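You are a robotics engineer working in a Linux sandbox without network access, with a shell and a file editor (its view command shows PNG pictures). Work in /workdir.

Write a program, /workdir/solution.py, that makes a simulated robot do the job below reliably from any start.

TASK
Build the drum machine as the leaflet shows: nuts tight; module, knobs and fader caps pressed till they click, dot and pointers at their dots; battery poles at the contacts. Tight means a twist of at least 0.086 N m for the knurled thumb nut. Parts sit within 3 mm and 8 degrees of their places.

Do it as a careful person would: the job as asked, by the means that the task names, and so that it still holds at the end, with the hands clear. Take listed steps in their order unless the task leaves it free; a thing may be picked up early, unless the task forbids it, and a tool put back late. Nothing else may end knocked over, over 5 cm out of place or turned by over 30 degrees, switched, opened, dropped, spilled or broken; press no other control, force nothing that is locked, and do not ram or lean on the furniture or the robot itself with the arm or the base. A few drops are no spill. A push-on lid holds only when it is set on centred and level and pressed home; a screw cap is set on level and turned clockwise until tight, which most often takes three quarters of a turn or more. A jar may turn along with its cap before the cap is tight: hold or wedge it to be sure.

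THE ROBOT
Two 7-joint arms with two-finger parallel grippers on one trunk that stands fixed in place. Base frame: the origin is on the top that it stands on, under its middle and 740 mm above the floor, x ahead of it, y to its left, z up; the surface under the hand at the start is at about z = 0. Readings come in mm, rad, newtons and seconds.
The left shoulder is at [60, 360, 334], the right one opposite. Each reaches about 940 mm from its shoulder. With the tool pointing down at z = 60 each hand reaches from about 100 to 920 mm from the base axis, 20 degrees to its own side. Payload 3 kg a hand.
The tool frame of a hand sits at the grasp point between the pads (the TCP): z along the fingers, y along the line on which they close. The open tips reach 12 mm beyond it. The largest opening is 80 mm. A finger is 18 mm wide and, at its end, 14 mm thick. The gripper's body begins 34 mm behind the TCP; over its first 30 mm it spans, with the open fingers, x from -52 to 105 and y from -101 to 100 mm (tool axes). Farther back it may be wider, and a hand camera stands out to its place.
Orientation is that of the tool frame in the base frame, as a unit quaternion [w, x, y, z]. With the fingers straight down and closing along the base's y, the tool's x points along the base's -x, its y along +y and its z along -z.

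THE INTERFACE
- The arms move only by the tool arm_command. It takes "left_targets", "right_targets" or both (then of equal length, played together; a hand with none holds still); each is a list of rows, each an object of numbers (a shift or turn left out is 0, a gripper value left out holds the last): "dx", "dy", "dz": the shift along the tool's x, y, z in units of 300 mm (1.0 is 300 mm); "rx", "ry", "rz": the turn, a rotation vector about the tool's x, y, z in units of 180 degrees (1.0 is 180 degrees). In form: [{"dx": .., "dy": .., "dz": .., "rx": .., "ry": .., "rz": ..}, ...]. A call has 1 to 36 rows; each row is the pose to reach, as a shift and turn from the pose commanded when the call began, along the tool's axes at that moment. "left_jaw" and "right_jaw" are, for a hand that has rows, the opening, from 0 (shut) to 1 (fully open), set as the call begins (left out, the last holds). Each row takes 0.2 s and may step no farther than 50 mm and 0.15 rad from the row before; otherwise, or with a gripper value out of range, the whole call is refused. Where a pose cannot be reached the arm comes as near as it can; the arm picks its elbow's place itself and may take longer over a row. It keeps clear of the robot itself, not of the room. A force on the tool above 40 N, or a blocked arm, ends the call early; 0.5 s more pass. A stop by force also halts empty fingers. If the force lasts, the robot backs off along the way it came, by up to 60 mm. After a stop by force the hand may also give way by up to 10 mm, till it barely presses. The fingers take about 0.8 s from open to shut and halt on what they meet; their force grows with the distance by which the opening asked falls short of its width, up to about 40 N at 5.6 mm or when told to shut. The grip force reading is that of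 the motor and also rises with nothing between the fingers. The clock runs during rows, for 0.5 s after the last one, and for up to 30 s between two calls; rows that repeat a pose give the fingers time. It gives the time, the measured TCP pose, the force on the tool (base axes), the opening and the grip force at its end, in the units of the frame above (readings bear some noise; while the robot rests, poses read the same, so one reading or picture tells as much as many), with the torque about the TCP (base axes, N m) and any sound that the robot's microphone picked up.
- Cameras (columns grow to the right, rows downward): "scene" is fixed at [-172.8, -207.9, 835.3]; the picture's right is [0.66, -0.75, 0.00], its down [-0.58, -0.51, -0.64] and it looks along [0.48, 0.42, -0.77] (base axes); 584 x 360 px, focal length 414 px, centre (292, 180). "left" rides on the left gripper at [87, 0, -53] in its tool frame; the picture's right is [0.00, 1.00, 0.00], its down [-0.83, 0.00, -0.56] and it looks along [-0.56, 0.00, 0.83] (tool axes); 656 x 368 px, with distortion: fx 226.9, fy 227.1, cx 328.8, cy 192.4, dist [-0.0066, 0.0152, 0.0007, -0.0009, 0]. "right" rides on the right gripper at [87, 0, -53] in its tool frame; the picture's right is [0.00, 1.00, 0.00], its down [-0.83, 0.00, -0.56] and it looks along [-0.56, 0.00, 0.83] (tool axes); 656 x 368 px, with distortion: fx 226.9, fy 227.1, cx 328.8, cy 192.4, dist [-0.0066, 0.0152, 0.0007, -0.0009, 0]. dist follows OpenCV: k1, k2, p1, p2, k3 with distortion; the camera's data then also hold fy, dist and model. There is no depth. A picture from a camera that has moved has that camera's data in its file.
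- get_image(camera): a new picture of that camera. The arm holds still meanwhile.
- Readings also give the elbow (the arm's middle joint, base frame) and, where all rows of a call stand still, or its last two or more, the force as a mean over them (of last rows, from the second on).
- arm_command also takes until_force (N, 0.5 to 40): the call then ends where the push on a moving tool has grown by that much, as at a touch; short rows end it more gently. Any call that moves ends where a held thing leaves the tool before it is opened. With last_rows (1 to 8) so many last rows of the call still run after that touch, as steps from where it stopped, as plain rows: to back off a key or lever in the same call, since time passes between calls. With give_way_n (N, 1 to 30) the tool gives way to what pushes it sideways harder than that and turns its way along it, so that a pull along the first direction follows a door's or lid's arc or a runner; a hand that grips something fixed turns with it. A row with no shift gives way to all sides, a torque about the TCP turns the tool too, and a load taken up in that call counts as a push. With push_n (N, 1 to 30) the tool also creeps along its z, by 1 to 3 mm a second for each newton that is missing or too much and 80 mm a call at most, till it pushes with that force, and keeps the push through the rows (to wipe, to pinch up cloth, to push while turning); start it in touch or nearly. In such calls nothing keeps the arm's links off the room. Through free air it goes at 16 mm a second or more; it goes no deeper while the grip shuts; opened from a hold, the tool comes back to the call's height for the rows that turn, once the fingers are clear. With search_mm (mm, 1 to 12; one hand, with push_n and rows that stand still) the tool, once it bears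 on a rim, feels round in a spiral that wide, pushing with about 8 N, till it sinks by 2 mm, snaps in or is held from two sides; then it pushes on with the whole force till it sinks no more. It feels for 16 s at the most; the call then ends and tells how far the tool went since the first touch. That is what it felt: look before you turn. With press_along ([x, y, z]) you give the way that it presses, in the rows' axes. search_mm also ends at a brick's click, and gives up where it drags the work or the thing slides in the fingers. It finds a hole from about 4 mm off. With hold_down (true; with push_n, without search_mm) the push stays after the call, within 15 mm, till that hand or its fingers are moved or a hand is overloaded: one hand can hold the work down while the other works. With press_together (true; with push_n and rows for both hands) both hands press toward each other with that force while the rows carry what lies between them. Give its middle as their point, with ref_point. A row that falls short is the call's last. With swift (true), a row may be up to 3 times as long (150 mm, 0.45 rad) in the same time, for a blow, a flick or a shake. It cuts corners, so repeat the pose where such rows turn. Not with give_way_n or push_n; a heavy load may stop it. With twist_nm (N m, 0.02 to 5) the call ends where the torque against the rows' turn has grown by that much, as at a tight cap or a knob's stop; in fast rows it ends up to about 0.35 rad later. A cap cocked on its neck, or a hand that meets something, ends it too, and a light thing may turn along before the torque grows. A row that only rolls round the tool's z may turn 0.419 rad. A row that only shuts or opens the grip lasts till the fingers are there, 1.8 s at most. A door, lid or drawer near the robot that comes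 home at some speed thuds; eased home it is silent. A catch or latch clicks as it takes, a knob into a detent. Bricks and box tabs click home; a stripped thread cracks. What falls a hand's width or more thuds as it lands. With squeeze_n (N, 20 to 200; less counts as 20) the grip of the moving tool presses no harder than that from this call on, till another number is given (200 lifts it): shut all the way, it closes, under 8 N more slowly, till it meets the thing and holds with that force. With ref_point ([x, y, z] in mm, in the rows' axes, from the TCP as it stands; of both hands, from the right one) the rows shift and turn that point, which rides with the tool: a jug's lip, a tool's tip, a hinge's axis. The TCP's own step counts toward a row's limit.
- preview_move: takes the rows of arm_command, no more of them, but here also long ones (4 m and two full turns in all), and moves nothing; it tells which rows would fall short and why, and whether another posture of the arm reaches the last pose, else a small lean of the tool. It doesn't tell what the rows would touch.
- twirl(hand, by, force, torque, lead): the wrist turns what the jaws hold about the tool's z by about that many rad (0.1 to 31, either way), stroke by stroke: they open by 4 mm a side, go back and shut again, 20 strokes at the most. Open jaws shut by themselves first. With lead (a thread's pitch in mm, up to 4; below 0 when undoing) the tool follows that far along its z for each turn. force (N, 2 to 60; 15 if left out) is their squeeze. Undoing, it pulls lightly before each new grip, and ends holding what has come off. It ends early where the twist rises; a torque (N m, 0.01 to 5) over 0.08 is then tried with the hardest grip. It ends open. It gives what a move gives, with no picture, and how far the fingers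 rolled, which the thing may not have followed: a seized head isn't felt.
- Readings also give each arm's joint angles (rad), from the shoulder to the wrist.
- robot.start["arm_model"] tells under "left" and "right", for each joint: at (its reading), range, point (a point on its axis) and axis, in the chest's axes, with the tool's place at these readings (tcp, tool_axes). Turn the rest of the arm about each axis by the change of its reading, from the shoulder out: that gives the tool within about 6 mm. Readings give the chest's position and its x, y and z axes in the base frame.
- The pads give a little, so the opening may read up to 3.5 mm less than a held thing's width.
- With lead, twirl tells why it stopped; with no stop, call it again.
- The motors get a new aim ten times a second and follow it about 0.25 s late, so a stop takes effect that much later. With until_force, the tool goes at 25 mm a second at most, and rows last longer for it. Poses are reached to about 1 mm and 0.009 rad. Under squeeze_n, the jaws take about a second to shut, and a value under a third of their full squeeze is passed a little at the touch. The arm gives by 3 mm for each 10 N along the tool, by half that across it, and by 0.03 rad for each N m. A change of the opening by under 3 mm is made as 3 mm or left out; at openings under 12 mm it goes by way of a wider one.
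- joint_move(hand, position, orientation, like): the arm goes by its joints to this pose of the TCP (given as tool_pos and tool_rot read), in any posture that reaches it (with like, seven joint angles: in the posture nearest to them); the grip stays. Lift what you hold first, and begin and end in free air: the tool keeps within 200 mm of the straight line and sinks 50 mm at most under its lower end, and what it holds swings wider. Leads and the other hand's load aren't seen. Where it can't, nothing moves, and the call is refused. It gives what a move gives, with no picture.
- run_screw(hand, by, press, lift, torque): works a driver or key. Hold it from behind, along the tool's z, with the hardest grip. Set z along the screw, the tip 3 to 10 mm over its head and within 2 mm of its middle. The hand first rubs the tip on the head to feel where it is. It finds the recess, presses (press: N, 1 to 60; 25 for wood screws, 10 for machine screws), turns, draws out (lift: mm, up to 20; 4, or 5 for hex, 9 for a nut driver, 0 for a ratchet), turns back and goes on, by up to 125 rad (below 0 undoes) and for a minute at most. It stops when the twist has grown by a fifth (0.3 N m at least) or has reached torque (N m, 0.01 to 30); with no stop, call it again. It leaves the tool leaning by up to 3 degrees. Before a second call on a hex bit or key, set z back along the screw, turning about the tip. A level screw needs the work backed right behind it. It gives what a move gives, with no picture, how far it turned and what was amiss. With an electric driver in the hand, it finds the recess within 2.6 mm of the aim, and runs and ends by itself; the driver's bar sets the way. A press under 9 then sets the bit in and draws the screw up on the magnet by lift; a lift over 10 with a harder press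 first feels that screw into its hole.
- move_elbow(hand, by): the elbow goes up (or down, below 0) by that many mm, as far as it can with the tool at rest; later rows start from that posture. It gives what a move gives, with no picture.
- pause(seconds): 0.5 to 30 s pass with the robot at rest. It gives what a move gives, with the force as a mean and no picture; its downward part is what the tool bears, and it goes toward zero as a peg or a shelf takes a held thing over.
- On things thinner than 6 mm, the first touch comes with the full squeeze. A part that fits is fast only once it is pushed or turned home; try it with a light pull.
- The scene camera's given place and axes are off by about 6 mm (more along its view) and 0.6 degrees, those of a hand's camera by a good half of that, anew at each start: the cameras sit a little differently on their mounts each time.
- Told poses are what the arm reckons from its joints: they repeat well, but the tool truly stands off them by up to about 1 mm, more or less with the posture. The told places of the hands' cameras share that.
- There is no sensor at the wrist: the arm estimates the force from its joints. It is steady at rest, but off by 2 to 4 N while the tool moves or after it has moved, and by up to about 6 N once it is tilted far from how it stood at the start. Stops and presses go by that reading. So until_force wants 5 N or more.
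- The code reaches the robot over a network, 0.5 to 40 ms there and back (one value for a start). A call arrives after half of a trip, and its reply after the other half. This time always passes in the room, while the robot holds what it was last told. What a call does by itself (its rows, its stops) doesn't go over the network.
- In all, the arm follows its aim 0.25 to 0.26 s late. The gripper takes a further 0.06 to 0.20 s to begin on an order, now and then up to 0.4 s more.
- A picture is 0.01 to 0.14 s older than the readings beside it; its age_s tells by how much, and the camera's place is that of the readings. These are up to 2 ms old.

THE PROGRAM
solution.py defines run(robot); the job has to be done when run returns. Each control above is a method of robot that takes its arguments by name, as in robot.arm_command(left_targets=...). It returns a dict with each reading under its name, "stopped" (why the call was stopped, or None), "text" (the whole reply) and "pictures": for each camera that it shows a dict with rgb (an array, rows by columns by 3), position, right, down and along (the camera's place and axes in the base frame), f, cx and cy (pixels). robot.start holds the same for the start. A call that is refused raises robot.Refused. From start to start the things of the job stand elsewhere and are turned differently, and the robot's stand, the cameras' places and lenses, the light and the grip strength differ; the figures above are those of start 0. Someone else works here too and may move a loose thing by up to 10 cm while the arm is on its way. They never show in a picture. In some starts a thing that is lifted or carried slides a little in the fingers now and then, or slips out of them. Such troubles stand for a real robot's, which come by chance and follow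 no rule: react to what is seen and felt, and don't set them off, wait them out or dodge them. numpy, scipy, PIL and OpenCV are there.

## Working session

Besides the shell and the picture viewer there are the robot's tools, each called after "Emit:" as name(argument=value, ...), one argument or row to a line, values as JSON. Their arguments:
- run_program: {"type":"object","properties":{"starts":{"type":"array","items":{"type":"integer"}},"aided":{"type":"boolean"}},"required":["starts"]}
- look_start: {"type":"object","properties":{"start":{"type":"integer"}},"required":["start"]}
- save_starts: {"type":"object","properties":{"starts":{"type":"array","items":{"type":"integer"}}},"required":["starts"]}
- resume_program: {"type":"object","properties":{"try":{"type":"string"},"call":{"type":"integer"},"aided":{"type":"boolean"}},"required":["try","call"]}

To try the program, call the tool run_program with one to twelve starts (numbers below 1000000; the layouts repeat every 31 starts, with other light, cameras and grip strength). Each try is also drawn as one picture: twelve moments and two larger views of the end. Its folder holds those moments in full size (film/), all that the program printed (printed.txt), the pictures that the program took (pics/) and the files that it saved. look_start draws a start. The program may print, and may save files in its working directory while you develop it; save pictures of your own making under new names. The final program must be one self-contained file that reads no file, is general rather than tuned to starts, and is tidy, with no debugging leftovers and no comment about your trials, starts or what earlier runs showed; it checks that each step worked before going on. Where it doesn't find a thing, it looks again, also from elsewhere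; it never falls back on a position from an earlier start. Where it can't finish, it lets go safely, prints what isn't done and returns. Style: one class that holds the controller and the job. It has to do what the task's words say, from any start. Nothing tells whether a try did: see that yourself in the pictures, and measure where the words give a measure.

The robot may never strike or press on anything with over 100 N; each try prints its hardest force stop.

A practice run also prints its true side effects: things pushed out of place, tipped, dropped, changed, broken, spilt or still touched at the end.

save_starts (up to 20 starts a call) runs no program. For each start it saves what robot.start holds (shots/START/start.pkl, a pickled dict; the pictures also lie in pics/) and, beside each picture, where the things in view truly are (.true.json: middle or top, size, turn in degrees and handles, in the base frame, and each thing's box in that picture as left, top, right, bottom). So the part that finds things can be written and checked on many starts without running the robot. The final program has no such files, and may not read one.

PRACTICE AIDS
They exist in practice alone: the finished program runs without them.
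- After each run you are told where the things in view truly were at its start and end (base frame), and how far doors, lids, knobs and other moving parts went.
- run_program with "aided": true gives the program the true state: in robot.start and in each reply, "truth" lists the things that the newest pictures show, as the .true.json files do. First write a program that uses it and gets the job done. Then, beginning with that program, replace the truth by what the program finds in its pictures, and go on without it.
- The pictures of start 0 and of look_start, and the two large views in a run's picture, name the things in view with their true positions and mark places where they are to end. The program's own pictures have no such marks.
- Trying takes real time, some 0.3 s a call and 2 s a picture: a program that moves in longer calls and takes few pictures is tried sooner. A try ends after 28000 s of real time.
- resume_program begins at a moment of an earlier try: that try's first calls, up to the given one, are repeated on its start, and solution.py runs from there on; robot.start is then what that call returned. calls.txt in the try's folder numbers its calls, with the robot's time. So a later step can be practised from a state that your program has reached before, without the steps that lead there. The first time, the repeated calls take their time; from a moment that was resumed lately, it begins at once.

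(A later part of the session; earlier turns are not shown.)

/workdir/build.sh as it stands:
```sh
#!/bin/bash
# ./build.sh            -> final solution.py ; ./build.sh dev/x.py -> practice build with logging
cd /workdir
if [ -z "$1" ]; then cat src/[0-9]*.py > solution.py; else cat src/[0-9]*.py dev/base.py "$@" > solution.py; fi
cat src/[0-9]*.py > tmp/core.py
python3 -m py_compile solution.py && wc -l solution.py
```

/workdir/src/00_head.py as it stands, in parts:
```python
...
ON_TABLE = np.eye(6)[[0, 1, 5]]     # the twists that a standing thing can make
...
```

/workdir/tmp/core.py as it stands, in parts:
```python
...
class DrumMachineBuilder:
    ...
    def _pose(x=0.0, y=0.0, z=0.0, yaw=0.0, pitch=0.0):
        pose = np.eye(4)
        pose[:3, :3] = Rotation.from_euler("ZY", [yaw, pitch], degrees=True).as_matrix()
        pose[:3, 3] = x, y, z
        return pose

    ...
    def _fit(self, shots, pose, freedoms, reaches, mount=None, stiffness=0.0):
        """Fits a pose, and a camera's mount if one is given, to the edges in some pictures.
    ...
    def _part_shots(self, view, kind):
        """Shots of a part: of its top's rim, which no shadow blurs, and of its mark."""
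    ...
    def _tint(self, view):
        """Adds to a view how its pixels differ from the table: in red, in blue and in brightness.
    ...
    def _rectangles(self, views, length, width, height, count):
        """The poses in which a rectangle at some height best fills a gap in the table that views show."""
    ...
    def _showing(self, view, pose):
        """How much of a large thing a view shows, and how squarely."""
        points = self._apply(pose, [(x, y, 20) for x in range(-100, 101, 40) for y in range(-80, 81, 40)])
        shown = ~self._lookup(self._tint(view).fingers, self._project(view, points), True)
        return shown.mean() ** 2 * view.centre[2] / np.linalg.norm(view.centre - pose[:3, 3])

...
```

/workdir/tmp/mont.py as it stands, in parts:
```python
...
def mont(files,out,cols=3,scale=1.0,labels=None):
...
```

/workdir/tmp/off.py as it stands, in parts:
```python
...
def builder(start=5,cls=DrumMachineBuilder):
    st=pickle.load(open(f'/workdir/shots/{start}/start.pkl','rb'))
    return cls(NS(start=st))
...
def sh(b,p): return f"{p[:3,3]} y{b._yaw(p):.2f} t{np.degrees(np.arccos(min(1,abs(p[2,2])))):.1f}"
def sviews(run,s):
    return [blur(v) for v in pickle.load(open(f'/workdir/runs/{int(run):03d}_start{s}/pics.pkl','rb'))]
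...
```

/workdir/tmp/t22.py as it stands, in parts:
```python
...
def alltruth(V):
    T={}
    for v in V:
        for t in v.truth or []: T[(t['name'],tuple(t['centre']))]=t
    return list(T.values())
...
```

```bash
cd /workdir && cat src/65_handle.py src/70_job.py src/99_run.py; cat dev/base.py dev/full.py
```

```text
    # ------------------------------------------------------------------ handling

    def _view_from(self, goal):
        """Takes a hand to a goal and gives its camera's picture from there."""
        self._take_over(goal.hand, goal.pose[:3, 3])
        self._travel(goal)
        self._settle(goal.hand)
        return self._snap(goal.hand)

    def _hover(self, pick):
        """Brings a hand over a part and measures it; tells whether it can be taken as planned."""
        part, planned = pick.part, pick.part.pose
        view = self._view_from(pick)
        self._update(view)
        if not any(part is other for other in self.loose):
            return False
        self._measure(view, part)
        change = self._between(planned, part.pose)
        return (np.linalg.norm(change[:3]) < 20 and abs(change[5]) < 12
                and bool(self._picks(pick.hand, part, [pick.yaw], [pick.lean])))

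    def _grasp(self, pick):
        """Takes a part from the table, finds how it sits in the fingers and lifts it."""
        hand, part = pick.hand, pick.part
        grip = part.pose @ pick.grip
        lift = pick.pose[2, 3] - grip[2, 3]
        self._line(hand, self._raised(grip, lift - 8), grip, opening=pick.opening, until_force=12)
        part.measured = False
        self.barred.append(pick)
        self._expect_at(hand, grip)
        width = self._jaws(hand, 0, squeeze_n=200)
        boxy = SYMMETRY.get(part.kind) != 0
        pose = part.pose @ self._pose(yaw=pick.yaw - 90 * round(pick.yaw / 90) if boxy else 0)
        if abs(width + 1.2 - self._span(part.kind, np.linalg.inv(pose) @ grip)) > 2.5:
            raise self.Trouble(f"the fingers did not shut on the {part.kind}")
        self.barred.pop()
        tool = self._tool(hand)
        across = tool[:3, 1] * [1, 1, 0]
        middle = self._apply(pose, [*pick.grip[:2, 3] * (part.kind == "plate"), 0.0])
        pose = self._shifted(pose, *(across * (across @ (tool[:3, 3] - middle))))
        freedoms = [[across[1], -across[0], 0, 0, 0, 0]] if boxy else ON_TABLE[:2]
        fit = self._fit([self._held_shot(self._snap(hand), part.kind)], pose,
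                        ON_TABLE if part.kind == "plate" else freedoms, (3, 2, 2), stiffness=0.5)
        part.pose = fit.pose if fit.share > 0.6 else pose
        self._forget(part)
        self.held[hand] = SimpleNamespace(thing=part, pose=np.linalg.inv(tool) @ part.pose, width=width)
        self._line(hand, self._raised(self.aim[hand], lift), rest=0)

    def _check_hold(self, view):
        """Follows a part that has slid down or turned in the fingers."""
        held = self.held[view.camera]
        kind, pose = held.thing.kind, view.tool @ held.pose
        fit = self._fit([self._held_shot(view, kind)], pose, np.eye(6) if kind == "plate" else np.eye(6)[2],
                        (9, 6, 3, 2), stiffness=0.1)
        if fit.share > 0.6:
            pose = fit.pose
        if kind == "knob":
            pose = self._faced(self._tint(view), kind, pose)
        held.pose = np.linalg.inv(view.tool) @ pose

    def _let_go(self, hand, free):
        """Opens the fingers by so much and draws them straight up."""
        self.held[hand] = None
        self._jaws(hand, self.state[hand + "_width"] + free)
        self._draw_up(hand)

    def _draw_up(self, hand):
        self.aim[hand] = self._tool(hand)
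        height = CARRY_HEIGHT + 22 - self.aim[hand][2, 3]
        if height > 5:
            self._line(hand, self._raised(self.aim[hand], max(height, 30)), rest=1)
            self.aim[hand] = self._tool(hand)

    def _set_down(self, hand, spots):
        """Stands what a hand holds on the table, at the first of some spots that it can reach."""
        held = self.held[hand]
        for spot in spots:
            pose = spot @ np.linalg.inv(held.pose)
            goal = self._dip(hand, pose, 0.0, held.width + 10, (), self._joints(hand))
            if goal:
                self._update(self._view_from(goal))
                if self._dip(hand, pose, 0.0, held.width + 10, ()):
                    self._line(hand, self._raised(pose, 10), until_force=12, rest=0)
                    self._expect_at(hand, self._raised(pose, 10))
                    self._line(hand, self._raised(pose, -1), step=2.5, until_force=8)
                    held.thing.pose = spot
                    self.loose.append(held.thing)
                    return self._let_go(hand, 8.0)
        raise self.Trouble(f"there is no room to set the {held.thing.kind} down")

    def _put_aside(self, hand):
        held = self.held[hand]
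        yaw = self._yaw(self._tool(hand) @ held.pose)
        self._set_down(hand, (spot for turn in (0, 45, -45, 90, -90) for spot in self._spots(held.thing, yaw + turn, [hand])))

    def _foot(self, hand):
        """The height of the foot of what a hand holds."""
        return (self._tool(hand) @ self.held[hand].pose)[2, 3]

    def _insert(self, hand, step, grip):
        """Lowers the part in a hand onto its seat, feeling for the way in if it bears on a rim."""
        way = HANDLING[step.kind]
        pose = self._seat(step) @ grip
        over = self._shifted(pose, z=way.entry + 4 - step.seat[2])
        self._line(hand, self._shifted(pose, z=self.aim[hand][2, 3] - pose[2, 3] - 2), over, until_force=12)
        self._expect_at(hand, over)
        if step.kind != "pad":
            self._align(hand, over)
        self._line(hand, self._shifted(self.aim[hand], z=way.rest - 0.7 - way.entry - 4), step=2.5, until_force=9)
        if self._foot(hand) > way.rest + 1.8 and step.kind not in ("pad", "plate"):
            self._play(hand, [self.aim[hand]] * 3, push_n=8, search_mm=3)
        if self._foot(hand) > way.rest + 1.8:
            raise self.Trouble(f"the {step.kind} does not go into its seat")

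    def _press(self, hand, step):
        """Presses the part in a hand till it clicks."""
        clicks = self.clicks
        for more in (0, 6):
            self._play(hand, [self.aim[hand]] * 10, push_n=HANDLING[step.kind].push + more)
            if self.clicks > clicks:
                return
        raise self.Trouble(f"the {step.kind} does not click")

    def _roll(self, hand, pose, opening, wait, **options):
        """Rolls a hand to a yaw about a vertical axis, both given as (x, y, z, yaw), once the jaws have had time."""
        start = self.aim[hand]
        *place, yaw, turn = pose
        count = int(np.ceil(abs(turn) / 23.5))
        end = self._down(*place, yaw)
        rows = [self._twisted(end, np.r_[0, 0, 0, 0, 0, turn * (row / count - 1)]) for row in range(1, count + 1)]
        self._play(hand, [start] * wait + rows, opening, **options)
        self._expect_at(hand, end)

    def _screw(self, hand, step):
        """Runs the nut in a hand down its stud in strokes of the wrist, and tightens it."""
        back, on = self._stroke(hand, self._joints(hand))
        nut = (self._tool(hand) @ self.held[hand].pose)[:3, 3]
        yaw = self._yaw(self.aim[hand])
        self._roll(hand, (*self.aim[hand][:3, 3], yaw - on, -on), None, 0)
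        self.held[hand] = None
        axis = (*nut[:2], step.seat[2] + HANDLING["nut"].tips + TIP)
        opening = SOLIDS["nut"][0][0] + HANDLING["nut"].free
        self._jaws(hand, opening)
        self._line(hand, self._down(*axis, yaw - on), rest=0)
        run = on
        while run < FREE_RUN:
            turn = min(back + on, max(FREE_RUN - run, 30))
            self._roll(hand, (*axis, yaw - on + turn, turn), opening, 1)
            self._roll(hand, (*axis, yaw - on, -turn), 0, 2, squeeze_n=20)
            if self.state[hand + "_width"] < 10:
                raise self.Trouble("the nut is not on its stud")
            run += turn
        turn = min(back + on, 150)
        while run < FREE_RUN + 1000:
            self._roll(hand, (*axis, yaw - on + turn, turn), opening, 1)
            self._call("twirl", hand=hand, by=np.radians(turn), torque=NUT_TORQUE, lead=PITCH)
            self.aim[hand] = self._tool(hand)
            if "torque asked" in self.state["text"]:
                return
            run += turn
        raise self.Trouble("the nut does not get tight")

    # ------------------------------------------------------------------ the job

    def _fetch(self, step):
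        """Takes up a part for a step, in a grip that can bring it to its seat; gives the hand."""
        sort = self._sort(step)
        for _ in range(8):
            if not any(self._sort(part) == sort for part in self.loose):
                self._search(sort)
            parts = [part for part in self.loose if self._sort(part) == sort]
            if not parts:
                raise self.Trouble(f"no {step.colour} {step.kind} is to be seen")
            seatings = {hand: self._seatings(hand, step) for hand in HANDS}
            plan = any(seatings.values()) and (self._plan(parts, step, seatings) or self._relay_plan(parts, step, seatings))
            if not plan:
                self.barred.clear()
                raise self.Trouble(f"neither hand can bring the {step.kind} to its seat")
            hand = plan.pick.hand
            if step.kind == "plate" and plan.spot is None and self.gauged != hand:
                if self._track_case(self._view_from(plan.seating)) > 10:
                    continue
                self.gauged = hand
            if self._hover(plan.pick):
                self._grasp(plan.pick)
                if plan.spot is None:
                    return hand
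                self._set_down(hand, [plan.spot])
        raise self.Trouble(f"the {step.kind} is not where it is seen")

    def _deliver(self, hand, step):
        """Brings the part in a hand over its seat; gives the tool's pose on the part as it is to sit."""
        held = self.held[hand]
        for _ in range(3):
            seating = self._cheapest(self._seatings(hand, step))
            if not seating:
                self._put_aside(hand)
                raise self.Trouble(f"the {step.kind} has to be taken anew")
            turn = seating.grip @ held.pose
            view = self._view_from(seating)
            self._check_hold(view)
            if step.kind == "plate" or self._track_case(view, self._hulls(step.kind, view.tool @ held.pose)) < 10:
                return turn @ np.linalg.inv(held.pose)
        raise self.Trouble("the case does not stay in its place")

    def _verify(self, hand, step):
        pass

    def _attempt(self, step):
        hand = next((hand for hand in HANDS if self.held[hand]), None) or self._fetch(step)
        self._insert(hand, step, self._deliver(hand, step))
        if HANDLING[step.kind].push:
            self._press(hand, step)
        if step.kind == "nut":
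            self._screw(hand, step)
        self._let_go(hand, HANDLING[step.kind].free)
        self._verify(hand, step)

    def _recover(self):
        """Gets the hands up and free after some trouble, and looks for what has slipped out of them."""
        self.gauged = None
        for hand in HANDS:
            if not self.held[hand] and self._tool(hand)[2, 3] < CARRY_HEIGHT:
                self.aim[hand] = self._tool(hand)
                self._jaws(hand, self.state[hand + "_width"] + 5)
            self._draw_up(hand)
        lost, self.lost = self.lost, None
        if lost:
            x, y = self._tool(lost.hand)[:2, 3]
            self._search(self._sort(lost.thing), [(lost.hand, x, y, 300.0)])

    def _complete(self, action, *arguments):
        """Tries something till it works, and recovers in between."""
        for attempt in range(ATTEMPTS):
            try:
                if attempt:
                    self._recover()
                return action(*arguments)
            except self.Trouble:
                if attempt == ATTEMPTS - 1:
                    raise

    def build(self):
        """Does the whole job, or as much of it as it can."""
        try:
            self._survey()
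            for step in STEPS:
                self._complete(self._attempt, step)
                self.done.append(step)
                self.barred.clear()
        except self.Trouble as trouble:
            print(f"Stopped: {trouble}. Not done:", ", ".join(f"{step.colour} {step.kind}" for step in STEPS[len(self.done):]))
        for hand in HANDS:
            self._draw_up(hand)


def run(robot):
    DrumMachineBuilder(robot).build()


import pickle, time, traceback
np.set_printoptions(precision=2, suppress=True, linewidth=220)


class Spy:
    def __init__(self, robot):
        self.inner = robot

    def __getattr__(self, name):
        return getattr(self.inner, name)

    def get_image(self, **k):
        self.last = self.inner.get_image(**k)
        return self.last


class Dev(DrumMachineBuilder):
    def __init__(self, robot):
        self.f = open('log.txt', 'w'); self.pics = []; self.tag = ''; self.t0 = time.time(); self.ncall = 0
        self.truth = robot.start.get('truth')
        super().__init__(Spy(robot))

    def log(self, *a):
        print(*a, file=self.f, flush=True)

    def show(self, pose):
        tilt = np.degrees(np.arccos(np.clip(abs(pose[2, 2]), 0, 1)))
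        return f"{pose[:3, 3]} y{self._yaw(pose):.1f} t{tilt:.1f}"

    def _call(self, control, **arguments):
        t = time.time()
        hand = arguments.get('hand') or ('left' if 'left_targets' in arguments else 'right')
        opts = {k: (len(v) if k.endswith('targets') else (round(v * 80, 1) if k.endswith('jaw') else v)) for k, v in arguments.items() if k not in ('hand', 'orientation', 'like', 'position')}
        try:
            r = super()._call(control, **arguments)
        except self.Trouble as e:
            self.log('   REFUSED', control, opts, e); raise
        self.ncall += 1
        extra = ' | '.join(l for l in r['text'].split('\n') if not l.startswith(('left_', 'right_', 'chest', 'clock', 'left joints', 'right joints', 'truth')))
        self.log(f"  #{self.ncall} {control[:5]} {hand[0]} {opts} -> {self.show(self._tool(hand))} F{r[hand+'_force']} T{r[hand+'_torque']} w{r[hand+'_width']} g{r[hand+'_grip_force']} q{self._joints(hand)} t{r['clock']:.0f} r{time.time()-t:.1f}", ('STOP ' + str(r['stopped'])) if r['stopped'] else '', extra)
        return r

    def _snap(self, camera):
        view = super()._snap(camera)
        self.ncall += 1
        self.truth = self.robot.last.get('truth')
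        keep = SimpleNamespace(**vars(view)); keep.rgb = self.robot.last['pictures'][camera]['rgb']; keep.tag = self.tag; keep.truth = self.truth
        keep.mount = self.mount[camera].copy(); keep.case = self.case
        keep.joints = {h: self._joints(h) for h in HANDS}; keep.tools = {h: self._tool(h) for h in HANDS}
        view.index = keep.index = len(self.pics)
        self.log(f"  #{self.ncall} pic {len(self.pics)} {camera} {self.tag}")
        self.pics.append(keep)
        return view

    def save(self):
        pickle.dump(self.pics, open('pics.pkl', 'wb'))

    def main(self):
        self.build()


def run(robot):
    job = JOB(robot)
    try:
        job.main()
    except Exception:
        job.log(traceback.format_exc()); print(traceback.format_exc()[-120:])
    finally:
        job.log('real time', round(time.time() - job.t0), 'cpu', round(time.process_time()), 'calls', job.ncall)
        job.save()


JOB = Dev


class E(X):
    MAXTROUBLE = 9

    def _fit(self, shots, pose, freedoms, reaches, mount=None, **k):
        f = super()._fit(shots, pose, freedoms, reaches, mount, **k)
        if mount is not None: self.log('CAL', len(shots), self.show(f.pose), f.mount, f.matched, round(f.share, 2))
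        elif not self.quiet: self.log('    fit', len(shots), len(freedoms), self.show(f.pose), 'd', self._between(pose, f.pose), f.matched, round(f.share, 2))
        return f
    quiet = False
    troubles = 0

    def _find_large(self, kind, views):
        self.quiet = True
        try: r = super()._find_large(kind, views)
        finally: self.quiet = False
        self.log('FOUND', kind, r and (self.show(r.pose), r.score))
        return r

    def _survey(self):
        self.tag = 'survey'
        super()._survey()
        self.logtruth('case')
        pickle.dump(dict(mount=self.mount, case=self.case, loose=self.loose, solid=self.solid, distances=self.distances.astype(np.float16), wall=self.wall, table_tint=self.table_tint), open('world.pkl', 'wb'))
        self.log('LOOSE', len(self.loose), [(p.kind, p.colour, round(float(p.score), 1)) for p in self.loose if p.score < 1.5 or p.colour == 'black'])

    def _snap(self, camera):
        v = super()._snap(camera)
        k = self.pics[-1]; k.case = self.case and self.case.pose.copy(); k.done = len(self.done)
        k.held = self.held.get(camera) and (self.held[camera].thing.kind, self.held[camera].pose.copy())
        k.loose = [(p.kind, p.colour, p.pose.copy()) for p in self.loose]
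        return v

    def guard(self, name, f, *a):
        try:
            return f(*a)
        except self.Trouble as e:
            self.log('TROUBLE', name, e, '@', [l.name for l in traceback.extract_tb(e.__traceback__)][2:]); self.troubles += 1
            if self.troubles > self.MAXTROUBLE: raise RuntimeError('too many troubles')
            raise

    def _attempt(self, step):
        self.log(f'STEP {len(self.done)} {step.kind} {step.colour} t{self.state["clock"]:.0f} real {time.time() - self.t0:.0f} call {self.ncall}')
        self.guard('attempt', super()._attempt, step)

    def _recover(self):
        self.tag = 'recover'
        if self.lost:
            self.log('SLIP', self.lost.thing.kind, 'from', self.lost.thing.pose[:2, 3], 'at', self._tool(self.lost.hand)[:3, 3])
            kind = self.lost.thing.kind
            self.guard('recover', super()._recover); self.logtruth(kind)
        else:
            self.guard('recover', super()._recover)

    def _update(self, view):
        before = [(p, p.pose.copy()) for p in self.loose]
        super()._update(view)
        for p, pose in before:
            if not any(p is o for o in self.loose): self.log('GONE', p.kind, p.colour, pose[:2, 3])
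            elif np.abs(pose - p.pose).max() > 6: self.log('MOVED', p.kind, p.colour, pose[:2, 3], p.pose[:2, 3])
        for p in self.loose:
            if not any(p is o for o, _ in before): self.log('NEW', p.kind, p.colour, p.pose[:2, 3], round(p.score, 2))

    def _hover(self, pick):
        self.tag = 'hover ' + pick.part.kind
        self.log('  HOVER', pick.hand, self.show(pick.part.pose), 'grip', pick.yaw, pick.lean, 'cost', round(pick.cost, 1))
        return super()._hover(pick)

    def _grasp(self, pick):
        self.tag = 'grasp ' + pick.part.kind
        super()._grasp(pick)
        self.log('  HELD', self.show(np.linalg.inv(self.held[pick.hand].pose)))

    def _deliver(self, hand, step):
        self.tag = 'seat ' + step.kind
        return super()._deliver(hand, step)

    def _set_down(self, hand, spots):
        self.tag = 'setdown'; self.log('RELAY', hand, self.held[hand].thing.kind)
        return super()._set_down(hand, spots)

    def _align(self, hand, pose):
        super()._align(hand, pose); self.log('  ALIGNED', self._between(self._tool(hand), pose))

    def _insert(self, hand, step, grip):
        try: super()._insert(hand, step, grip)
        finally:
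            if self.held[hand]: self.log('  INSERTED', step.kind, 'foot-rest', round(self._foot(hand) - HANDLING[step.kind].rest, 1), 'off', self._between(self._seat(step) @ grip, self._tool(hand)))

    def _verify(self, hand, step):
        self.tag = 'verify ' + step.kind
        self._snap(hand)
        seat = self._seat(step)[:2, 3]
        for t in self.truth or []:
            if 'case' in t['name'] or np.hypot(*(seat - t['centre'][:2])) < 15 and step.kind in t['name']:
                self.log('    TRUTH', t['name'], t['centre'], t['yaw'], t['tilt'], t['foot_top_z'])
        super()._verify(hand, step)


JOB = E
```

```bash
cd /workdir && cat dev/xlib.py | head -80; cat tmp/off.py; cat tmp/ed.py; cat tmp/t22.py; cat lg.sh sm.sh; ls runs | tail -20
```

```text
PL = np.eye(6)[[0, 1, 5]]
XY = np.eye(6)[[0, 1]]


class X(Dev):
    def go(self, hand, pose):
        qs = self._solve(hand, pose)
        cost = self._strain(hand, qs) + 0.05 * np.abs(qs - self._joints(hand)).sum(1)
        return self._swing(hand, pose, qs[cost.argmin()])

    def true(self, name, k=0):
        t = [t for t in self.truth if name in t['name']][k]
        return self._pose(t['centre'][0], t['centre'][1], 0, t['yaw'])

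    def logtruth(self, *names):
        for t in self.truth or []:
            if any(n in t['name'] for n in names):
                self.log('    TRUTH', t['name'], t['centre'], t['yaw'], t['tilt'], t['foot_top_z'])

    def pic(self, hand, tag):
        self.tag = tag
        return self._snap(hand)

    def calib(self, hand, case, yaws):
        E = self._board_edges(); shots = []
        for yaw, z in yaws:
            self.go(hand, self._down(case[0, 3], case[1, 3], z, yaw))
            v = self.pic(hand, 'calib'); shots.append((v, v.rgb[..., 0].copy(), lambda p: E, self._finger_mask(v)))
        f = self._fit(shots, case, PL, [8, 6, 4, 3, 2, 2], np.zeros(6))
        self.mount[hand], self.case = f.mount, f.pose
        self.log('CAL', hand, self.show(f.pose), f.mount.tolist(), f.share)

    def fitpart(self, v, kind, pose, free=PL, reaches=(5, 3, 2)):
        g = self._fit([self._part_shot(v, kind)], pose, free, reaches)
        self.log('FIT', kind, self.show(g.pose), g.matched, round(g.share, 2))
        return g.pose

    def fitcase(self, v, hide=()):
        g = self._fit(self._case_shots(v, hide), self.case, PL, [4, 2, 2])
        self.log('FIT case', self.show(g.pose), g.matched, round(g.share, 2))
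        return g.pose

    def known5(self):
        self.mount['left'] = np.array([2.3, 0.55, -3.6, -0.12, -0.08, 0.06]); self.mount['right'] = np.array([-2.06, 0.26, -2.13, 0.26, 0.27, -0.21]); self.case = self._pose(311.0, 30.2, 0, -90.15)

    def grab(self, h, kind, p, width, tip, gyaw=0, free=PL, squeeze=None):
        p0 = p
        self.go(h, p @ self._down(0, 0, 120, gyaw))
        self._line(h, p @ self._down(0, 0, 55, gyaw), opening=min(80, width + 20))
        p = self.fitpart(self.pic(h, kind + ' hover'), kind, p, free)
        self._line(h, p @ self._down(0, 0, TIP + tip, gyaw))
        self.pic(h, kind + ' before grip')
        self._jaws(h, 0, **({'squeeze_n': squeeze} if squeeze else {}))
        v = self.pic(h, kind + ' gripped')
        held = np.linalg.inv(self._tool(h)) @ p; held[1, 3] = 0
        self._line(h, self._shifted(self.aim[h], z=80))
        if self.state[h + '_width'] < 2: raise self.Trouble('lost')
        self.pic(h, kind + ' lifted')
        return held

    def bring(self, h, kind, held, tgt, z):
        r = self.go(h, self._shifted(tgt @ np.linalg.inv(held), z=60))
        if r['stopped']: raise self.Trouble('lost')
        self._line(h, self._shifted(tgt @ np.linalg.inv(held), z=z + 10))
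        self.pic(h, kind + ' over seat')
        self._line(h, self._shifted(tgt @ np.linalg.inv(held), z=z))
        self.log('  err', self._between(tgt, self._tool(h) @ held))

    def steps(self, h, held, tgt, n, dz=2, fmax=12):
        for k in range(n):
            r = self._line(h, self._shifted(self.aim[h], z=-dz), rest=2)
            self.log('  err', self._between(tgt, self._tool(h) @ held))
            if r['stopped'] or r[h + '_force'][2] > fmax: break

    def fetch(self, h, kind, name, p, width, tip, tgt, z, gyaw=0, free=PL, sym=360, **k):
        for _ in range(3):
            try:
                held = self.grab(h, kind, p, width, tip, gyaw, free, **k)
import sys,pickle,numpy as np,cv2
sys.path.insert(0,'/workdir/tmp')
from types import SimpleNamespace as NS
from core import *
from mont import mont
np.set_printoptions(precision=2, suppress=True, linewidth=220)
def builder(start=5,cls=DrumMachineBuilder):
    st=pickle.load(open(f'/workdir/shots/{start}/start.pkl','rb'))
    return cls(NS(start=st))
def blur(v):
    w=NS(**vars(v)); w.raw=v.rgb; w.rgb=cv2.GaussianBlur(v.rgb.astype(np.float32),(0,0),.6); w.light=cv2.GaussianBlur((v.rgb.astype(np.float32)/255)**2.2,(0,0),.6); return w
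def views(run):
    import glob
    d=glob.glob(f'/workdir/runs/{int(run):03d}_*')[0]
    return [blur(v) for v in pickle.load(open(d+'/pics.pkl','rb'))]
def oldview(p):
    T=np.eye(4); T[:3,3],T[:3,:3]=p[p['cam']+'_pose']
    return blur(NS(camera=p['cam'],rgb=p['rgb'],centre=np.array(p['position'],float),axes=np.stack([p['right'],p['down'],p['along']],1),focal=np.array([p['f'],p.get('fy',p['f'])]),middle=np.array([p['cx'],p['cy']]),dist=np.array(p.get('dist',np.zeros(5))),tool=T,width=p[p['cam']+'_w'],tag=p['tag']))
def gam(im,g=0.65): return (255*(np.clip(im,0,255)/255.)**g).astype(np.uint8)
def crop(b,v,centre,half=40,s=5,pts=(),g=.65,mount=None):
    u=b._project(v,centre,mount); x0,y0=u-half
    M=np.array([[s,0,-x0*s],[0,s,-y0*s]],float)
    im=np.ascontiguousarray(gam(cv2.warpAffine(v.raw,M,(int(2*half*s),)*2,flags=cv2.INTER_CUBIC),g)[...,::-1])
    for P,col in pts:
        for q in (b._project(v,P,mount) if P.shape[1]==3 else P): cv2.circle(im,(int(round((q[0]-x0)*s)),int(round((q[1]-y0)*s))),1,col,-1)
    return im
def ortho(b,v,pose,box,s=4,z=0,g=.65):
    x0,x1,y0,y1=box
    X,Y=np.meshgrid(x0+(np.arange(int((x1-x0)*s))+.5)/s,y1-(np.arange(int((y1-y0)*s))+.5)/s)
    uv=b._project(v,b._apply(pose,np.stack([X,Y,np.full_like(X,z)],-1))).astype(np.float32)
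    return np.ascontiguousarray(gam(cv2.remap(v.raw,uv[...,0],uv[...,1],cv2.INTER_CUBIC),g)[...,::-1])
def sh(b,p): return f"{p[:3,3]} y{b._yaw(p):.2f} t{np.degrees(np.arccos(min(1,abs(p[2,2])))):.1f}"
def sviews(run,s):
    return [blur(v) for v in pickle.load(open(f'/workdir/runs/{int(run):03d}_start{s}/pics.pkl','rb'))]
import glob
def world(s):
    d=sorted(glob.glob(f'/workdir/runs/0[23][07-9]_start{s}/world.pkl'))[-1]
    b=builder(s); vars(b).update(pickle.load(open(d,'rb'))); b.distances=b.distances.astype(np.float32)
    V=[blur(v) for v in pickle.load(open(d.replace('world','pics'),'rb'))]
    b.state=dict(b.state)
    for h in HANDS: b.state[h+'_joint angles']=(b._rest_posture(h,b.case.pose[:3,3])*b.arms[h].signs).tolist()
    return b,V
import os
_world=world
def world(s,fresh=False):
    b,V=_world(s); f=f'/workdir/tmp/map{s}.pkl'
    if fresh or not os.path.exists(f):
        b.solid[:]=True; b._carve(V[:-4]); pickle.dump((np.packbits(b.solid),b.distances.astype(np.float16)),open(f,'wb'))
    so,d=pickle.load(open(f,'rb')); b.solid=np.unpackbits(so)[:b.solid.size].reshape(b.solid.shape)>0; b.distances=d.astype(np.float32)
    return b,V
def sub(f,a,b,n=1):
    f='/workdir/'+f; s=open(f).read(); assert a in s,(f,a); open(f,'w').write(s.replace(a,b,n))
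def func(f,name,new):
    """replaces a whole method"""
    import re
    f='/workdir/'+f; s=open(f).read()
    m=re.search(r'(    @\w+\n)?    def '+name+r'\(.*?(?=\n\n    (def |@|# ---)|\n*\Z)',s,re.S); assert m,(f,name)
    open(f,'w').write(s[:m.start()]+new.strip('\n')+s[m.end():])

def drop(f,name):
    import re
    f='/workdir/'+f; s=open(f).read()
    m=re.search(r'\n\n(    @\w+\n)?    def '+name+r'\(.*?(?=\n\n    (def |@|# ---)|\n*\Z)',s,re.S); assert m,(f,name)
    open(f,'w').write(s[:m.start()]+s[m.end():])
from off import *
import time,collections
def alltruth(V):
    T={}
    for v in V:
        for t in v.truth or []: T[(t['name'],tuple(t['centre']))]=t
    return list(T.values())
def survey(run,s):
    b=builder(s%31); A=sviews(run,s); V=[v for v in A if v.tag=='survey' and v.camera!='scene']
    t=time.time()
    b.case=b._find_large('case',V); plate=b._find_large('plate',V); t1=time.time()
    P=b._parts_in(V); t2=time.time()
    return b,A,V,plate,P,(t1-t,t2-t1)
if __name__=='__main__':
  run=int(sys.argv[1]); ims=[]
  for s in map(int,sys.argv[2:]):
    b,A,V,plate,P,tt=survey(run,s); T=alltruth(A)
    def err(p,sym=360):
        c=[t for t in T if p.kind in t['name'] and (p.kind not in('pad','knob') or p.colour in t['name'])]
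        if not c: return None
        t=min(c,key=lambda t:np.hypot(*(p.pose[:2,3]-t['centre'][:2]))); d=np.hypot(*(p.pose[:2,3]-t['centre'][:2]))
        return None if d>20 else (round(d),round((b._yaw(p.pose)-t['yaw']+sym/2)%sym-sym/2) if p.kind!='nut' else 0)
    line=f"s{s} t{tt[0]:.1f}/{tt[1]:.1f} "+' '.join(f"{p.kind}{err(p)}{p.score:.2f}" if p else 'MISSING' for p in (b.case,plate))
    n=collections.Counter(); worst=0; low=9
    for p in P:
        k=b._sort(p); n[k]+=1; e=err(p,{'pad':90,'cap':180}.get(p.kind,360))
        if n[k]>STOCK[k]: line+=f" extra:{k}{p.pose[:2,3].round()}{p.score:.1f}"; continue
        b.loose.append(p); low=min(low,p.score)
        if e is None: line+=f" unk:{p.kind}{p.pose[:2,3].round()}{p.score:.1f}" if p.kind!='cap' else ''
        elif e[0]>6 or abs(e[1])>14: line+=f" off:{p.kind}{e}"
    line+=''.join(f" MISS{k}" for k in STOCK if n[k]<STOCK[k])
    if plate: b.loose.append(plate)
    t=time.time(); b._carve(V); print(line,f"low{low:.1f} carve{time.time()-t:.1f} wall{b.wall}")
    H=(b.solid*(MAP_LEVELS[:,None,None]+10)).max(0)
    im=cv2.applyColorMap((H/290*255).astype(np.uint8),cv2.COLORMAP_TURBO); im[H==0]=255
    im=cv2.resize(im,None,fx=2,fy=2,interpolation=cv2.INTER_NEAREST)
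    for p in b._things():
        for so in BULK.get(p.kind,SOLIDS[p.kind]): cv2.polylines(im,[(((b._apply(p.pose,b._ring(so[0],so[1],so[4],so[5]))[:,:2]-MAP_CORNER)/MAP_CELL*2+.5)[:,::-1]).round().astype(np.int32)],True,(0,0,0))
    ims.append(np.ascontiguousarray(im[::-1,::-1]))
  mont(ims[:6],'a.png',2,1,sys.argv[2:8])
#!/bin/bash
# ./lg.sh RUN START : a run's log without joints/torques
d=$(ls -d /workdir/runs/$1_start${2:-*} | tail -1); echo $d
sed -E "s/ q\[[^]]*\]//; s/ T\[[^]]*\]//; s/'(left|right)_targets': /n/; s/'(left|right)_jaw'/jaw/; s/arm_c //; s/ r[0-9]+\.[0-9]//; s/; the commanded pose is now the measured one//g; s/'until_force'/uf/; s/ t0\.[0-4]//; s/ +/ /g; s/stopped: [^|]*//; s/\[ /[/g; s/the force on the tool changed by as much as was asked[^|]*/TOUCH /; s/ \(the readings are from after the stop\)//" $d/log.txt
#!/bin/bash
# ./sm.sh RUN START.. : what went unusually in a run
r=$1; shift
for s in "$@"; do echo "== $s"; ./lg.sh $r $s | awk '/^STEP/{st=$2" "$3; if(st==last) next; last=st; n++; tm=$5} /TROUBLE|SLIP|RELAY|GONE|NEW|MOVED|REFUSED|Error|FOUND.*None|VERIFY.*BAD|out of reach|thud|crack|SEARCH/{print "["st"] "$0} /real time/{print "last step", st, tm, $0}' | cut -c1-${W:-170}; done
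028_start12
028_start13
028_start14
028_start15
028_start2
028_start3
028_start4
028_start5
028_start6
028_start9
029_start5
030_start1
030_start14
030_start3
030_start5
031_start2
032_start1
032_start14
032_start3
032_start5
```

View /workdir/start0/pics/000_scene.png

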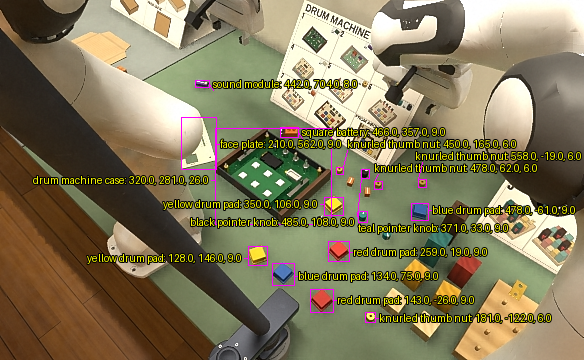

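```bash
cd /workdir && ./build.sh && cd tmp && (time python3 t22.py 27 0 1 7 8; python3 t22.py 28 2 3 4 5 6 9 10 11 12 13 14 15) 2>&1 | cut -c1-260
```

```text
1604 solution.py
s0 t2.5/0.8 case(8, 0)0.95 plate(10, -1)1.00 off:knob(3, 67) off:battery(3, -180) unk:knob[364. -38.]4.5 off:pad(7, 4) off:knob(5, 103) extra:('pad', 'yellow')[ 309. -569.]1.6 extra:('pad', 'yellow')[ 424. -462.]1.6 extra:('pad', 'yellow')[ 423. -317.]1.0 unk:
s1 t2.1/0.7 case(1, 0)0.82 MISSING unk:knob[ 380. -250.]5.6 off:knob(2, 113) off:module(9, 176) off:knob(1, -92) off:knob(2, 45) extra:('pad', 'yellow')[ 302. -411.]1.1 extra:('pad', 'yellow')[ 302. -335.]0.9 extra:('pad', 'yellow')[ 299. -785.]0.5 extra:('pad
s7 t2.1/0.8 case(4, 0)0.98 MISSING off:battery(8, 176) off:knob(3, 95) unk:knob[439. -11.]2.9 extra:('pad', 'yellow')[ 423. -565.]1.8 extra:('pad', 'yellow')[ 307. -672.]1.6 extra:('pad', 'yellow')[ 423. -420.]1.4 extra:('battery', 'orange')[ 327. -995.]0.4 of
s8 t2.1/0.7 case(3, 0)0.90 plate(5, 1)1.00 off:knob(1, 176) unk:knob[ 419. -463.]4.8 off:knob(1, 159) off:knob(2, 162) extra:('pad', 'yellow')[ 431. -736.]0.8 extra:('pad', 'yellow')[ 417. -891.]0.8 extra:('pad', 'yellow')[ 303. -996.]0.7 extra:('pad', 'yellow

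real	0m21.603s
user	0m23.473s
sys	0m1.546s
s2 t2.2/0.9 case(5, 0)0.91 plate(4, 0)1.00 off:battery(6, 176) off:module(2, 178) off:knob(7, -43) unk:knob[264. -92.]4.7 extra:('pad', 'yellow')[ 421. -315.]0.9 extra:('pad', 'yellow')[ 292. -574.]0.7 extra:('pad', 'yellow')[ 422. -459.]0.7 unk:knob[ 393. -78
s3 t2.2/0.8 case(2, -1)0.92 plate(4, 1)1.00 off:module(1, -179) unk:knob[ 413. -271.]5.5 off:knob(1, 87) unk:knob[ 281. -137.]3.0 off:knob(2, 145) extra:('pad', 'yellow')[ 430. -667.]0.5 extra:('knob', 'black')[ 404. -898.]0.4 extra:('pad', 'yellow')[ 222. -92
s4 t2.2/0.8 case(6, 0)0.85 plate(2, 0)1.00 unk:knob[ 524. -179.]5.8 off:knob(2, 66) off:knob(3, 63) extra:('pad', 'yellow')[ 420. -528.]0.5 extra:('knob', 'black')[ 404. -903.]0.3 extra:('pad', 'yellow')[ 221. -933.]0.3 low1.6 carve2.1 wall745.0
s5 t2.3/0.8 case(5, 0)0.93 plate(2, 0)1.00 off:module(1, -178) off:knob(2, -102) unk:knob[ 485. -331.]5.3 off:knob(2, -19) unk:knob[457. -61.]2.1 extra:('pad', 'yellow')[ 431. -578.]1.7 extra:('pad', 'yellow')[ 308. -390.]1.2 extra:('pad', 'yellow')[ 432. -723
s6 t2.1/0.7 case(2, 0)0.91 plate(6, 0)1.00 unk:knob[ 424. -119.]5.7 off:knob(1, -126) extra:('pad', 'yellow')[ 428. -675.]1.0 off:knob(3, 122) extra:('pad', 'yellow')[ 218. -934.]0.3 MISS('knob', 'black') low0.8 carve1.6 wall745.0
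s9 t2.2/0.8 case(5, 0)0.97 plate(5, 0)0.99 unk:knob[ 429. -138.]5.8 off:module(3, 179) off:knob(2, 73) off:knob(1, 57) unk:knob[ 322. -198.]3.0 extra:('pad', 'yellow')[ 425. -525.]1.2 extra:('pad', 'yellow')[ 430. -673.]1.0 extra:('pad', 'yellow')[ 221. -933.]
s10 t2.0/0.8 case(6, 0)0.97 plate(7, 0)1.00 off:knob(2, -33) unk:knob[361. -13.]4.8 off:battery(12, 174) off:pad(7, -3) extra:('pad', 'yellow')[ 314. -572.]1.6 unk:knob[493.  86.]0.9 extra:('pad', 'yellow')[ 434. -464.]0.6 extra:('pad', 'yellow')[ 434. -321.]0
s11 t2.1/0.7 case(2, 0)0.93 plate(2, 0)1.00 unk:knob[ 313. -256.]5.3 extra:('pad', 'yellow')[ 424. -523.]1.1 extra:('pad', 'yellow')[ 304. -335.]0.9 extra:('pad', 'yellow')[ 302. -785.]0.5 extra:('pad', 'yellow')[ 430. -669.]0.4 extra:('pad', 'yellow')[ 307. -
s12 t2.2/0.9 case(3, 0)0.93 plate(6, 0)1.00 unk:knob[413. -12.]4.2 off:knob(5, 123) off:battery(8, 173) off:pad(9, -1) unk:knob[494. 110.]3.1 off:nut(7, 0) off:pad(9, 0) off:knob(6, 49) extra:('pad', 'yellow')[ 418. -464.]0.8 extra:('pad', 'yellow')[ 292. -575
s13 t2.0/0.8 case(1, 0)0.84 plate(1, 1)0.99 off:battery(9, -178) unk:knob[ 520. -124.]5.4 off:knob(2, -23) extra:('pad', 'yellow')[ 427. -524.]2.5 off:knob(5, -46) extra:('pad', 'yellow')[ 305. -412.]1.0 extra:('pad', 'yellow')[ 304. -337.]0.9 extra:('pad', 'y
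s14 t2.0/0.7 case(7, 0)0.92 plate(4, 0)1.00 off:module(2, 177) off:knob(4, 139) off:knob(3, 24) off:knob(3, 144) off:knob(4, 69) extra:('pad', 'yellow')[ 432. -667.]0.5 extra:('pad', 'yellow')[ 310. -757.]0.3 low0.7 carve2.0 wall750.0
s15 t2.2/0.8 case(4, 0)0.93 plate(2, 0)1.00 off:battery(6, -178) unk:knob[ 551. -271.]5.6 off:knob(3, 117) off:knob(2, -149) extra:('pad', 'yellow')[ 421. -524.]1.2 extra:('pad', 'yellow')[ 425. -672.]1.1 off:knob(4, 92) extra:('pad', 'yellow')[ 292. -416.]0.5
```

```bash
cd /workdir/tmp && cat > t40.py <<'E'
from t22 import *
for run,s in [(27,1),(27,7),(27,0)]:
    b=builder(s); A=sviews(run,s); V=[v for v in A if v.tag=='survey']; T=alltruth(A)
    print([ (t['centre'],t['yaw']) for t in T if 'plate' in t['name']])
    for g in b._rectangles(V,208,180,3,4):
        sv=sorted(V,key=lambda v:-b._showing(v,g))[:2]
        print(sh(b,g),[round(b._showing(v,g),2) for v in sv],[ (sh(b,f.pose),f.matched,round(f.share,2)) for v in sv for y in (0,180) for f in [b._fit(b._part_shots(v,'plate'),g@b._pose(yaw=y),ON_TABLE,(7,5,3,2,2))]])
E
python3 t40.py | cut -c1-330
```

```text
[([278.0, 417.0, 9.0], 122.0)]
[ 320. -620.    0.] y-0.00 t0.0 [np.float64(0.97), np.float64(0.87)] [('[ 324.1  -617.33    0.  ] y-0.08 t0.0', 99, np.float64(0.25)), ('[ 327.  -617.3    0. ] y180.00 t0.0', 102, np.float64(0.26)), ('[ 318.05 -623.31    0.  ] y-0.37 t0.0', 138, np.float64(0.36)), ('[ 318.06 -623.23    0.  ] y-179.98 t0.0', 133, np.float64(0.35)
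[ 320. -570.    0.] y-0.00 t0.0 [np.float64(0.99), np.float64(0.9)] [('[ 324.02 -567.73    0.  ] y-0.17 t0.0', 91, np.float64(0.2)), ('[ 327.03 -567.67    0.  ] y179.83 t0.0', 111, np.float64(0.27)), ('[ 318.63 -561.51    0.  ] y-0.45 t0.0', 77, np.float64(0.2)), ('[ 318.59 -557.55    0.  ] y180.00 t0.0', 93, np.float64(0.24))]
[ 625. -480.    0.] y90.00 t0.0 [np.float64(0.99), np.float64(0.74)] [('[ 622.94 -475.81    0.  ] y89.89 t0.0', 89, np.float64(0.22)), ('[ 622.63 -478.45    0.  ] y-89.95 t0.0', 101, np.float64(0.23)), ('[ 625.34 -478.15    0.  ] y93.47 t0.0', 100, np.float64(0.27)), ('[ 629.32 -478.15    0.  ] y-87.05 t0.0', 89, np.float64(0.24
[625. -25.   0.] y90.00 t0.0 [np.float64(0.98), np.float64(0.9)] [('[621.86 -24.82   0.  ] y89.33 t0.0', 164, np.float64(0.38)), ('[622.18 -24.84   0.  ] y-90.73 t0.0', 129, np.float64(0.27)), ('[626.55 -22.14   0.  ] y90.11 t0.0', 84, np.float64(0.21)), ('[626.27 -25.24   0.  ] y-89.92 t0.0', 89, np.float64(0.21))]
[([342.0, 416.0, 9.0], -89.0)]
[ 320. -515.    0.] y-0.00 t0.0 [np.float64(0.99), np.float64(0.93)] [('[ 318.65 -513.34    0.  ] y0.11 t0.0', 94, np.float64(0.23)), ('[ 318.73 -513.28    0.  ] y-179.87 t0.0', 91, np.float64(0.2)), ('[ 321.39 -519.8     0.  ] y0.18 t0.0', 98, np.float64(0.26)), ('[ 321.36 -519.81    0.  ] y-179.69 t0.0', 110, np.float64(0.29))
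[ 325. -470.    0.] y-0.00 t0.0 [np.float64(0.99), np.float64(0.96)] [('[ 325.61 -467.51    0.  ] y0.11 t0.0', 96, np.float64(0.23)), ('[ 325.56 -467.54    0.  ] y-179.93 t0.0', 96, np.float64(0.22)), ('[ 321.31 -473.76    0.  ] y-0.10 t0.0', 100, np.float64(0.23)), ('[ 321.24 -473.65    0.  ] y-179.92 t0.0', 108, np.float64(0.2
[ 625. -380.    0.] y90.00 t0.0 [np.float64(0.99), np.float64(0.92)] [('[ 625.92 -383.05    0.  ] y90.41 t0.0', 119, np.float64(0.29)), ('[ 625.8  -380.59    0.  ] y-89.73 t0.0', 112, np.float64(0.25)), ('[ 619.53 -380.49    0.  ] y86.22 t0.0', 95, np.float64(0.24)), ('[ 625.   -377.48    0.  ] y-90.83 t0.0', 75, np.float64(0.18
[625. 290.   0.] y90.00 t0.0 [np.float64(0.97), np.float64(0.74)] [('[626.52 288.84   0.  ] y89.60 t0.0', 94, np.float64(0.22)), ('[626.41 287.52   0.  ] y-90.34 t0.0', 100, np.float64(0.21)), ('[628.94 293.47   0.  ] y89.37 t0.0', 54, np.float64(0.14)), ('[629.14 292.54   0.  ] y-90.60 t0.0', 64, np.float64(0.17))]
[([210.0, 562.0, 9.0], -28.0)]
[ 320. -390.    0.] y90.00 t0.0 [np.float64(0.96), np.float64(0.95)] [('[ 318.14 -380.29    0.  ] y89.91 t0.0', 93, np.float64(0.22)), ('[ 333.33 -380.37    0.  ] y-89.98 t0.0', 74, np.float64(0.18)), ('[ 312.6 -394.3    0. ] y90.25 t0.0', 65, np.float64(0.15)), ('[ 312.37 -386.95    0.  ] y-89.73 t0.0', 99, np.float64(0.23))]
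[200. 560.   0.] y153.00 t0.0 [np.float64(0.98), np.float64(0.56)] [('[201.83 554.99   0.  ] y151.34 t0.0', 198, np.float64(0.47)), ('[202.1  555.32   0.  ] y-28.63 t0.0', 420, np.float64(1.0)), ('[198.38 559.91   0.  ] y152.01 t0.0', 113, np.float64(0.39)), ('[198.97 560.84   0.  ] y-28.55 t0.0', 321, np.float64(1.0))]
[625. 175.   0.] y90.00 t0.0 [np.float64(1.0), np.float64(0.87)] [('[628.27 170.02   0.  ] y89.93 t0.0', 103, np.float64(0.24)), ('[628.42 174.52   0.  ] y-90.01 t0.0', 70, np.float64(0.16)), ('[624.52 175.05   0.  ] y92.41 t0.0', 53, np.float64(0.14)), ('[620.13 177.5    0.  ] y-92.36 t0.0', 57, np.float64(0.13))]
[ 630. -285.    0.] y90.00 t0.0 [np.float64(0.95), np.float64(0.7)] [('[ 625.11 -281.8     0.  ] y90.54 t0.0', 96, np.float64(0.24)), ('[ 626.11 -280.38    0.  ] y-90.70 t0.0', 98, np.float64(0.23)), ('[ 628.81 -286.37    0.  ] y86.09 t0.0', 72, np.float64(0.2)), ('[ 625.76 -287.24    0.  ] y-89.42 t0.0', 87, np.float64(0.22))]
```

```bash
cd /workdir/tmp && cat > t41.py <<'E'
from t22 import *
ims=[]
for run,s in [(27,1),(27,7),(32,1)]:
    b=builder(s); A=sviews(run,s); V=[v for v in A if v.tag=='survey']; T=alltruth(A)
    t=[t for t in T if 'plate' in t['name']][0]; g=b._pose(*t['centre'][:2],0,t['yaw'])
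    for v in V: b._tint(v)
    print(b.table_tint, [sh(b,g) for g in b._rectangles(V,208,180,3,12)])
    v=max(V,key=lambda v:b._showing(v,g))
    ims+=[v.raw[...,::-1].copy(), np.dstack([v.table*255]*3).astype(np.uint8)]
mont(ims,'a.png',2,1)
E
python3 t41.py | cut -c1-700
```

```text
{'left': array([-0.13, -0.26,  4.72], dtype=float32), 'right': array([-0.14, -0.24,  4.66], dtype=float32)} ['[ 320. -620.    0.] y-0.00 t0.0', '[ 320. -570.    0.] y-0.00 t0.0', '[ 625. -480.    0.] y90.00 t0.0', '[625. -25.   0.] y90.00 t0.0', '[625. 190.   0.] y90.00 t0.0', '[325.  95.   0.] y90.00 t0.0', '[325.  70.   0.] y90.00 t0.0', '[ 845. -185.    0.] y-0.00 t0.0', '[ 375. -915.    0.] y90.00 t0.0', '[ -15. -360.    0.] y-0.00 t0.0', '[ 635. -570.    0.] y-0.00 t0.0', '[300. 425.   0.] y30.00 t0.0']
{'left': array([-0.09, -0.3 ,  4.56], dtype=float32), 'right': array([-0.09, -0.3 ,  4.47], dtype=float32)} ['[ 320. -515.    0.] y-0.00 t0.0', '[ 325. -470.    0.] y-0.00 t0.0', '[ 625. -380.    0.] y90.00 t0.0', '[625. 290.   0.] y90.00 t0.0', '[625.  80.   0.] y90.00 t0.0', '[320. 155.   0.] y90.00 t0.0', '[340. 410.   0.] y90.00 t0.0', '[ 65. 855.   0.] y-0.00 t0.0', '[ 70. 855.   0.] y-0.00 t0.0', '[ 75. 855.   0.] y-0.00 t0.0', '[ 80. 855.   0.] y-0.00 t0.0', '[120. 855.   0.] y-0.00 t0.0']
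{'left': array([-0.13, -0.26,  4.72], dtype=float32), 'right': array([-0.14, -0.24,  4.62], dtype=float32)} ['[ 320. -620.    0.] y-0.00 t0.0', '[ 320. -570.    0.] y-0.00 t0.0', '[ 625. -480.    0.] y90.00 t0.0', '[625. -25.   0.] y90.00 t0.0', '[625. 190.   0.] y90.00 t0.0', '[ 845. -185.    0.] y-0.00 t0.0', '[ 630. -715.    0.] y-0.00 t0.0', '[ 630. -745.    0.] y-0.00 t0.0', '[ -15. -360.    0.] y-0.00 t0.0', '[300. 425.   0.] y30.00 t0.0', '[250. 760.   0.] y-0.00 t0.0', '[255. 760.   0.] y-0.00 t0.0']
```

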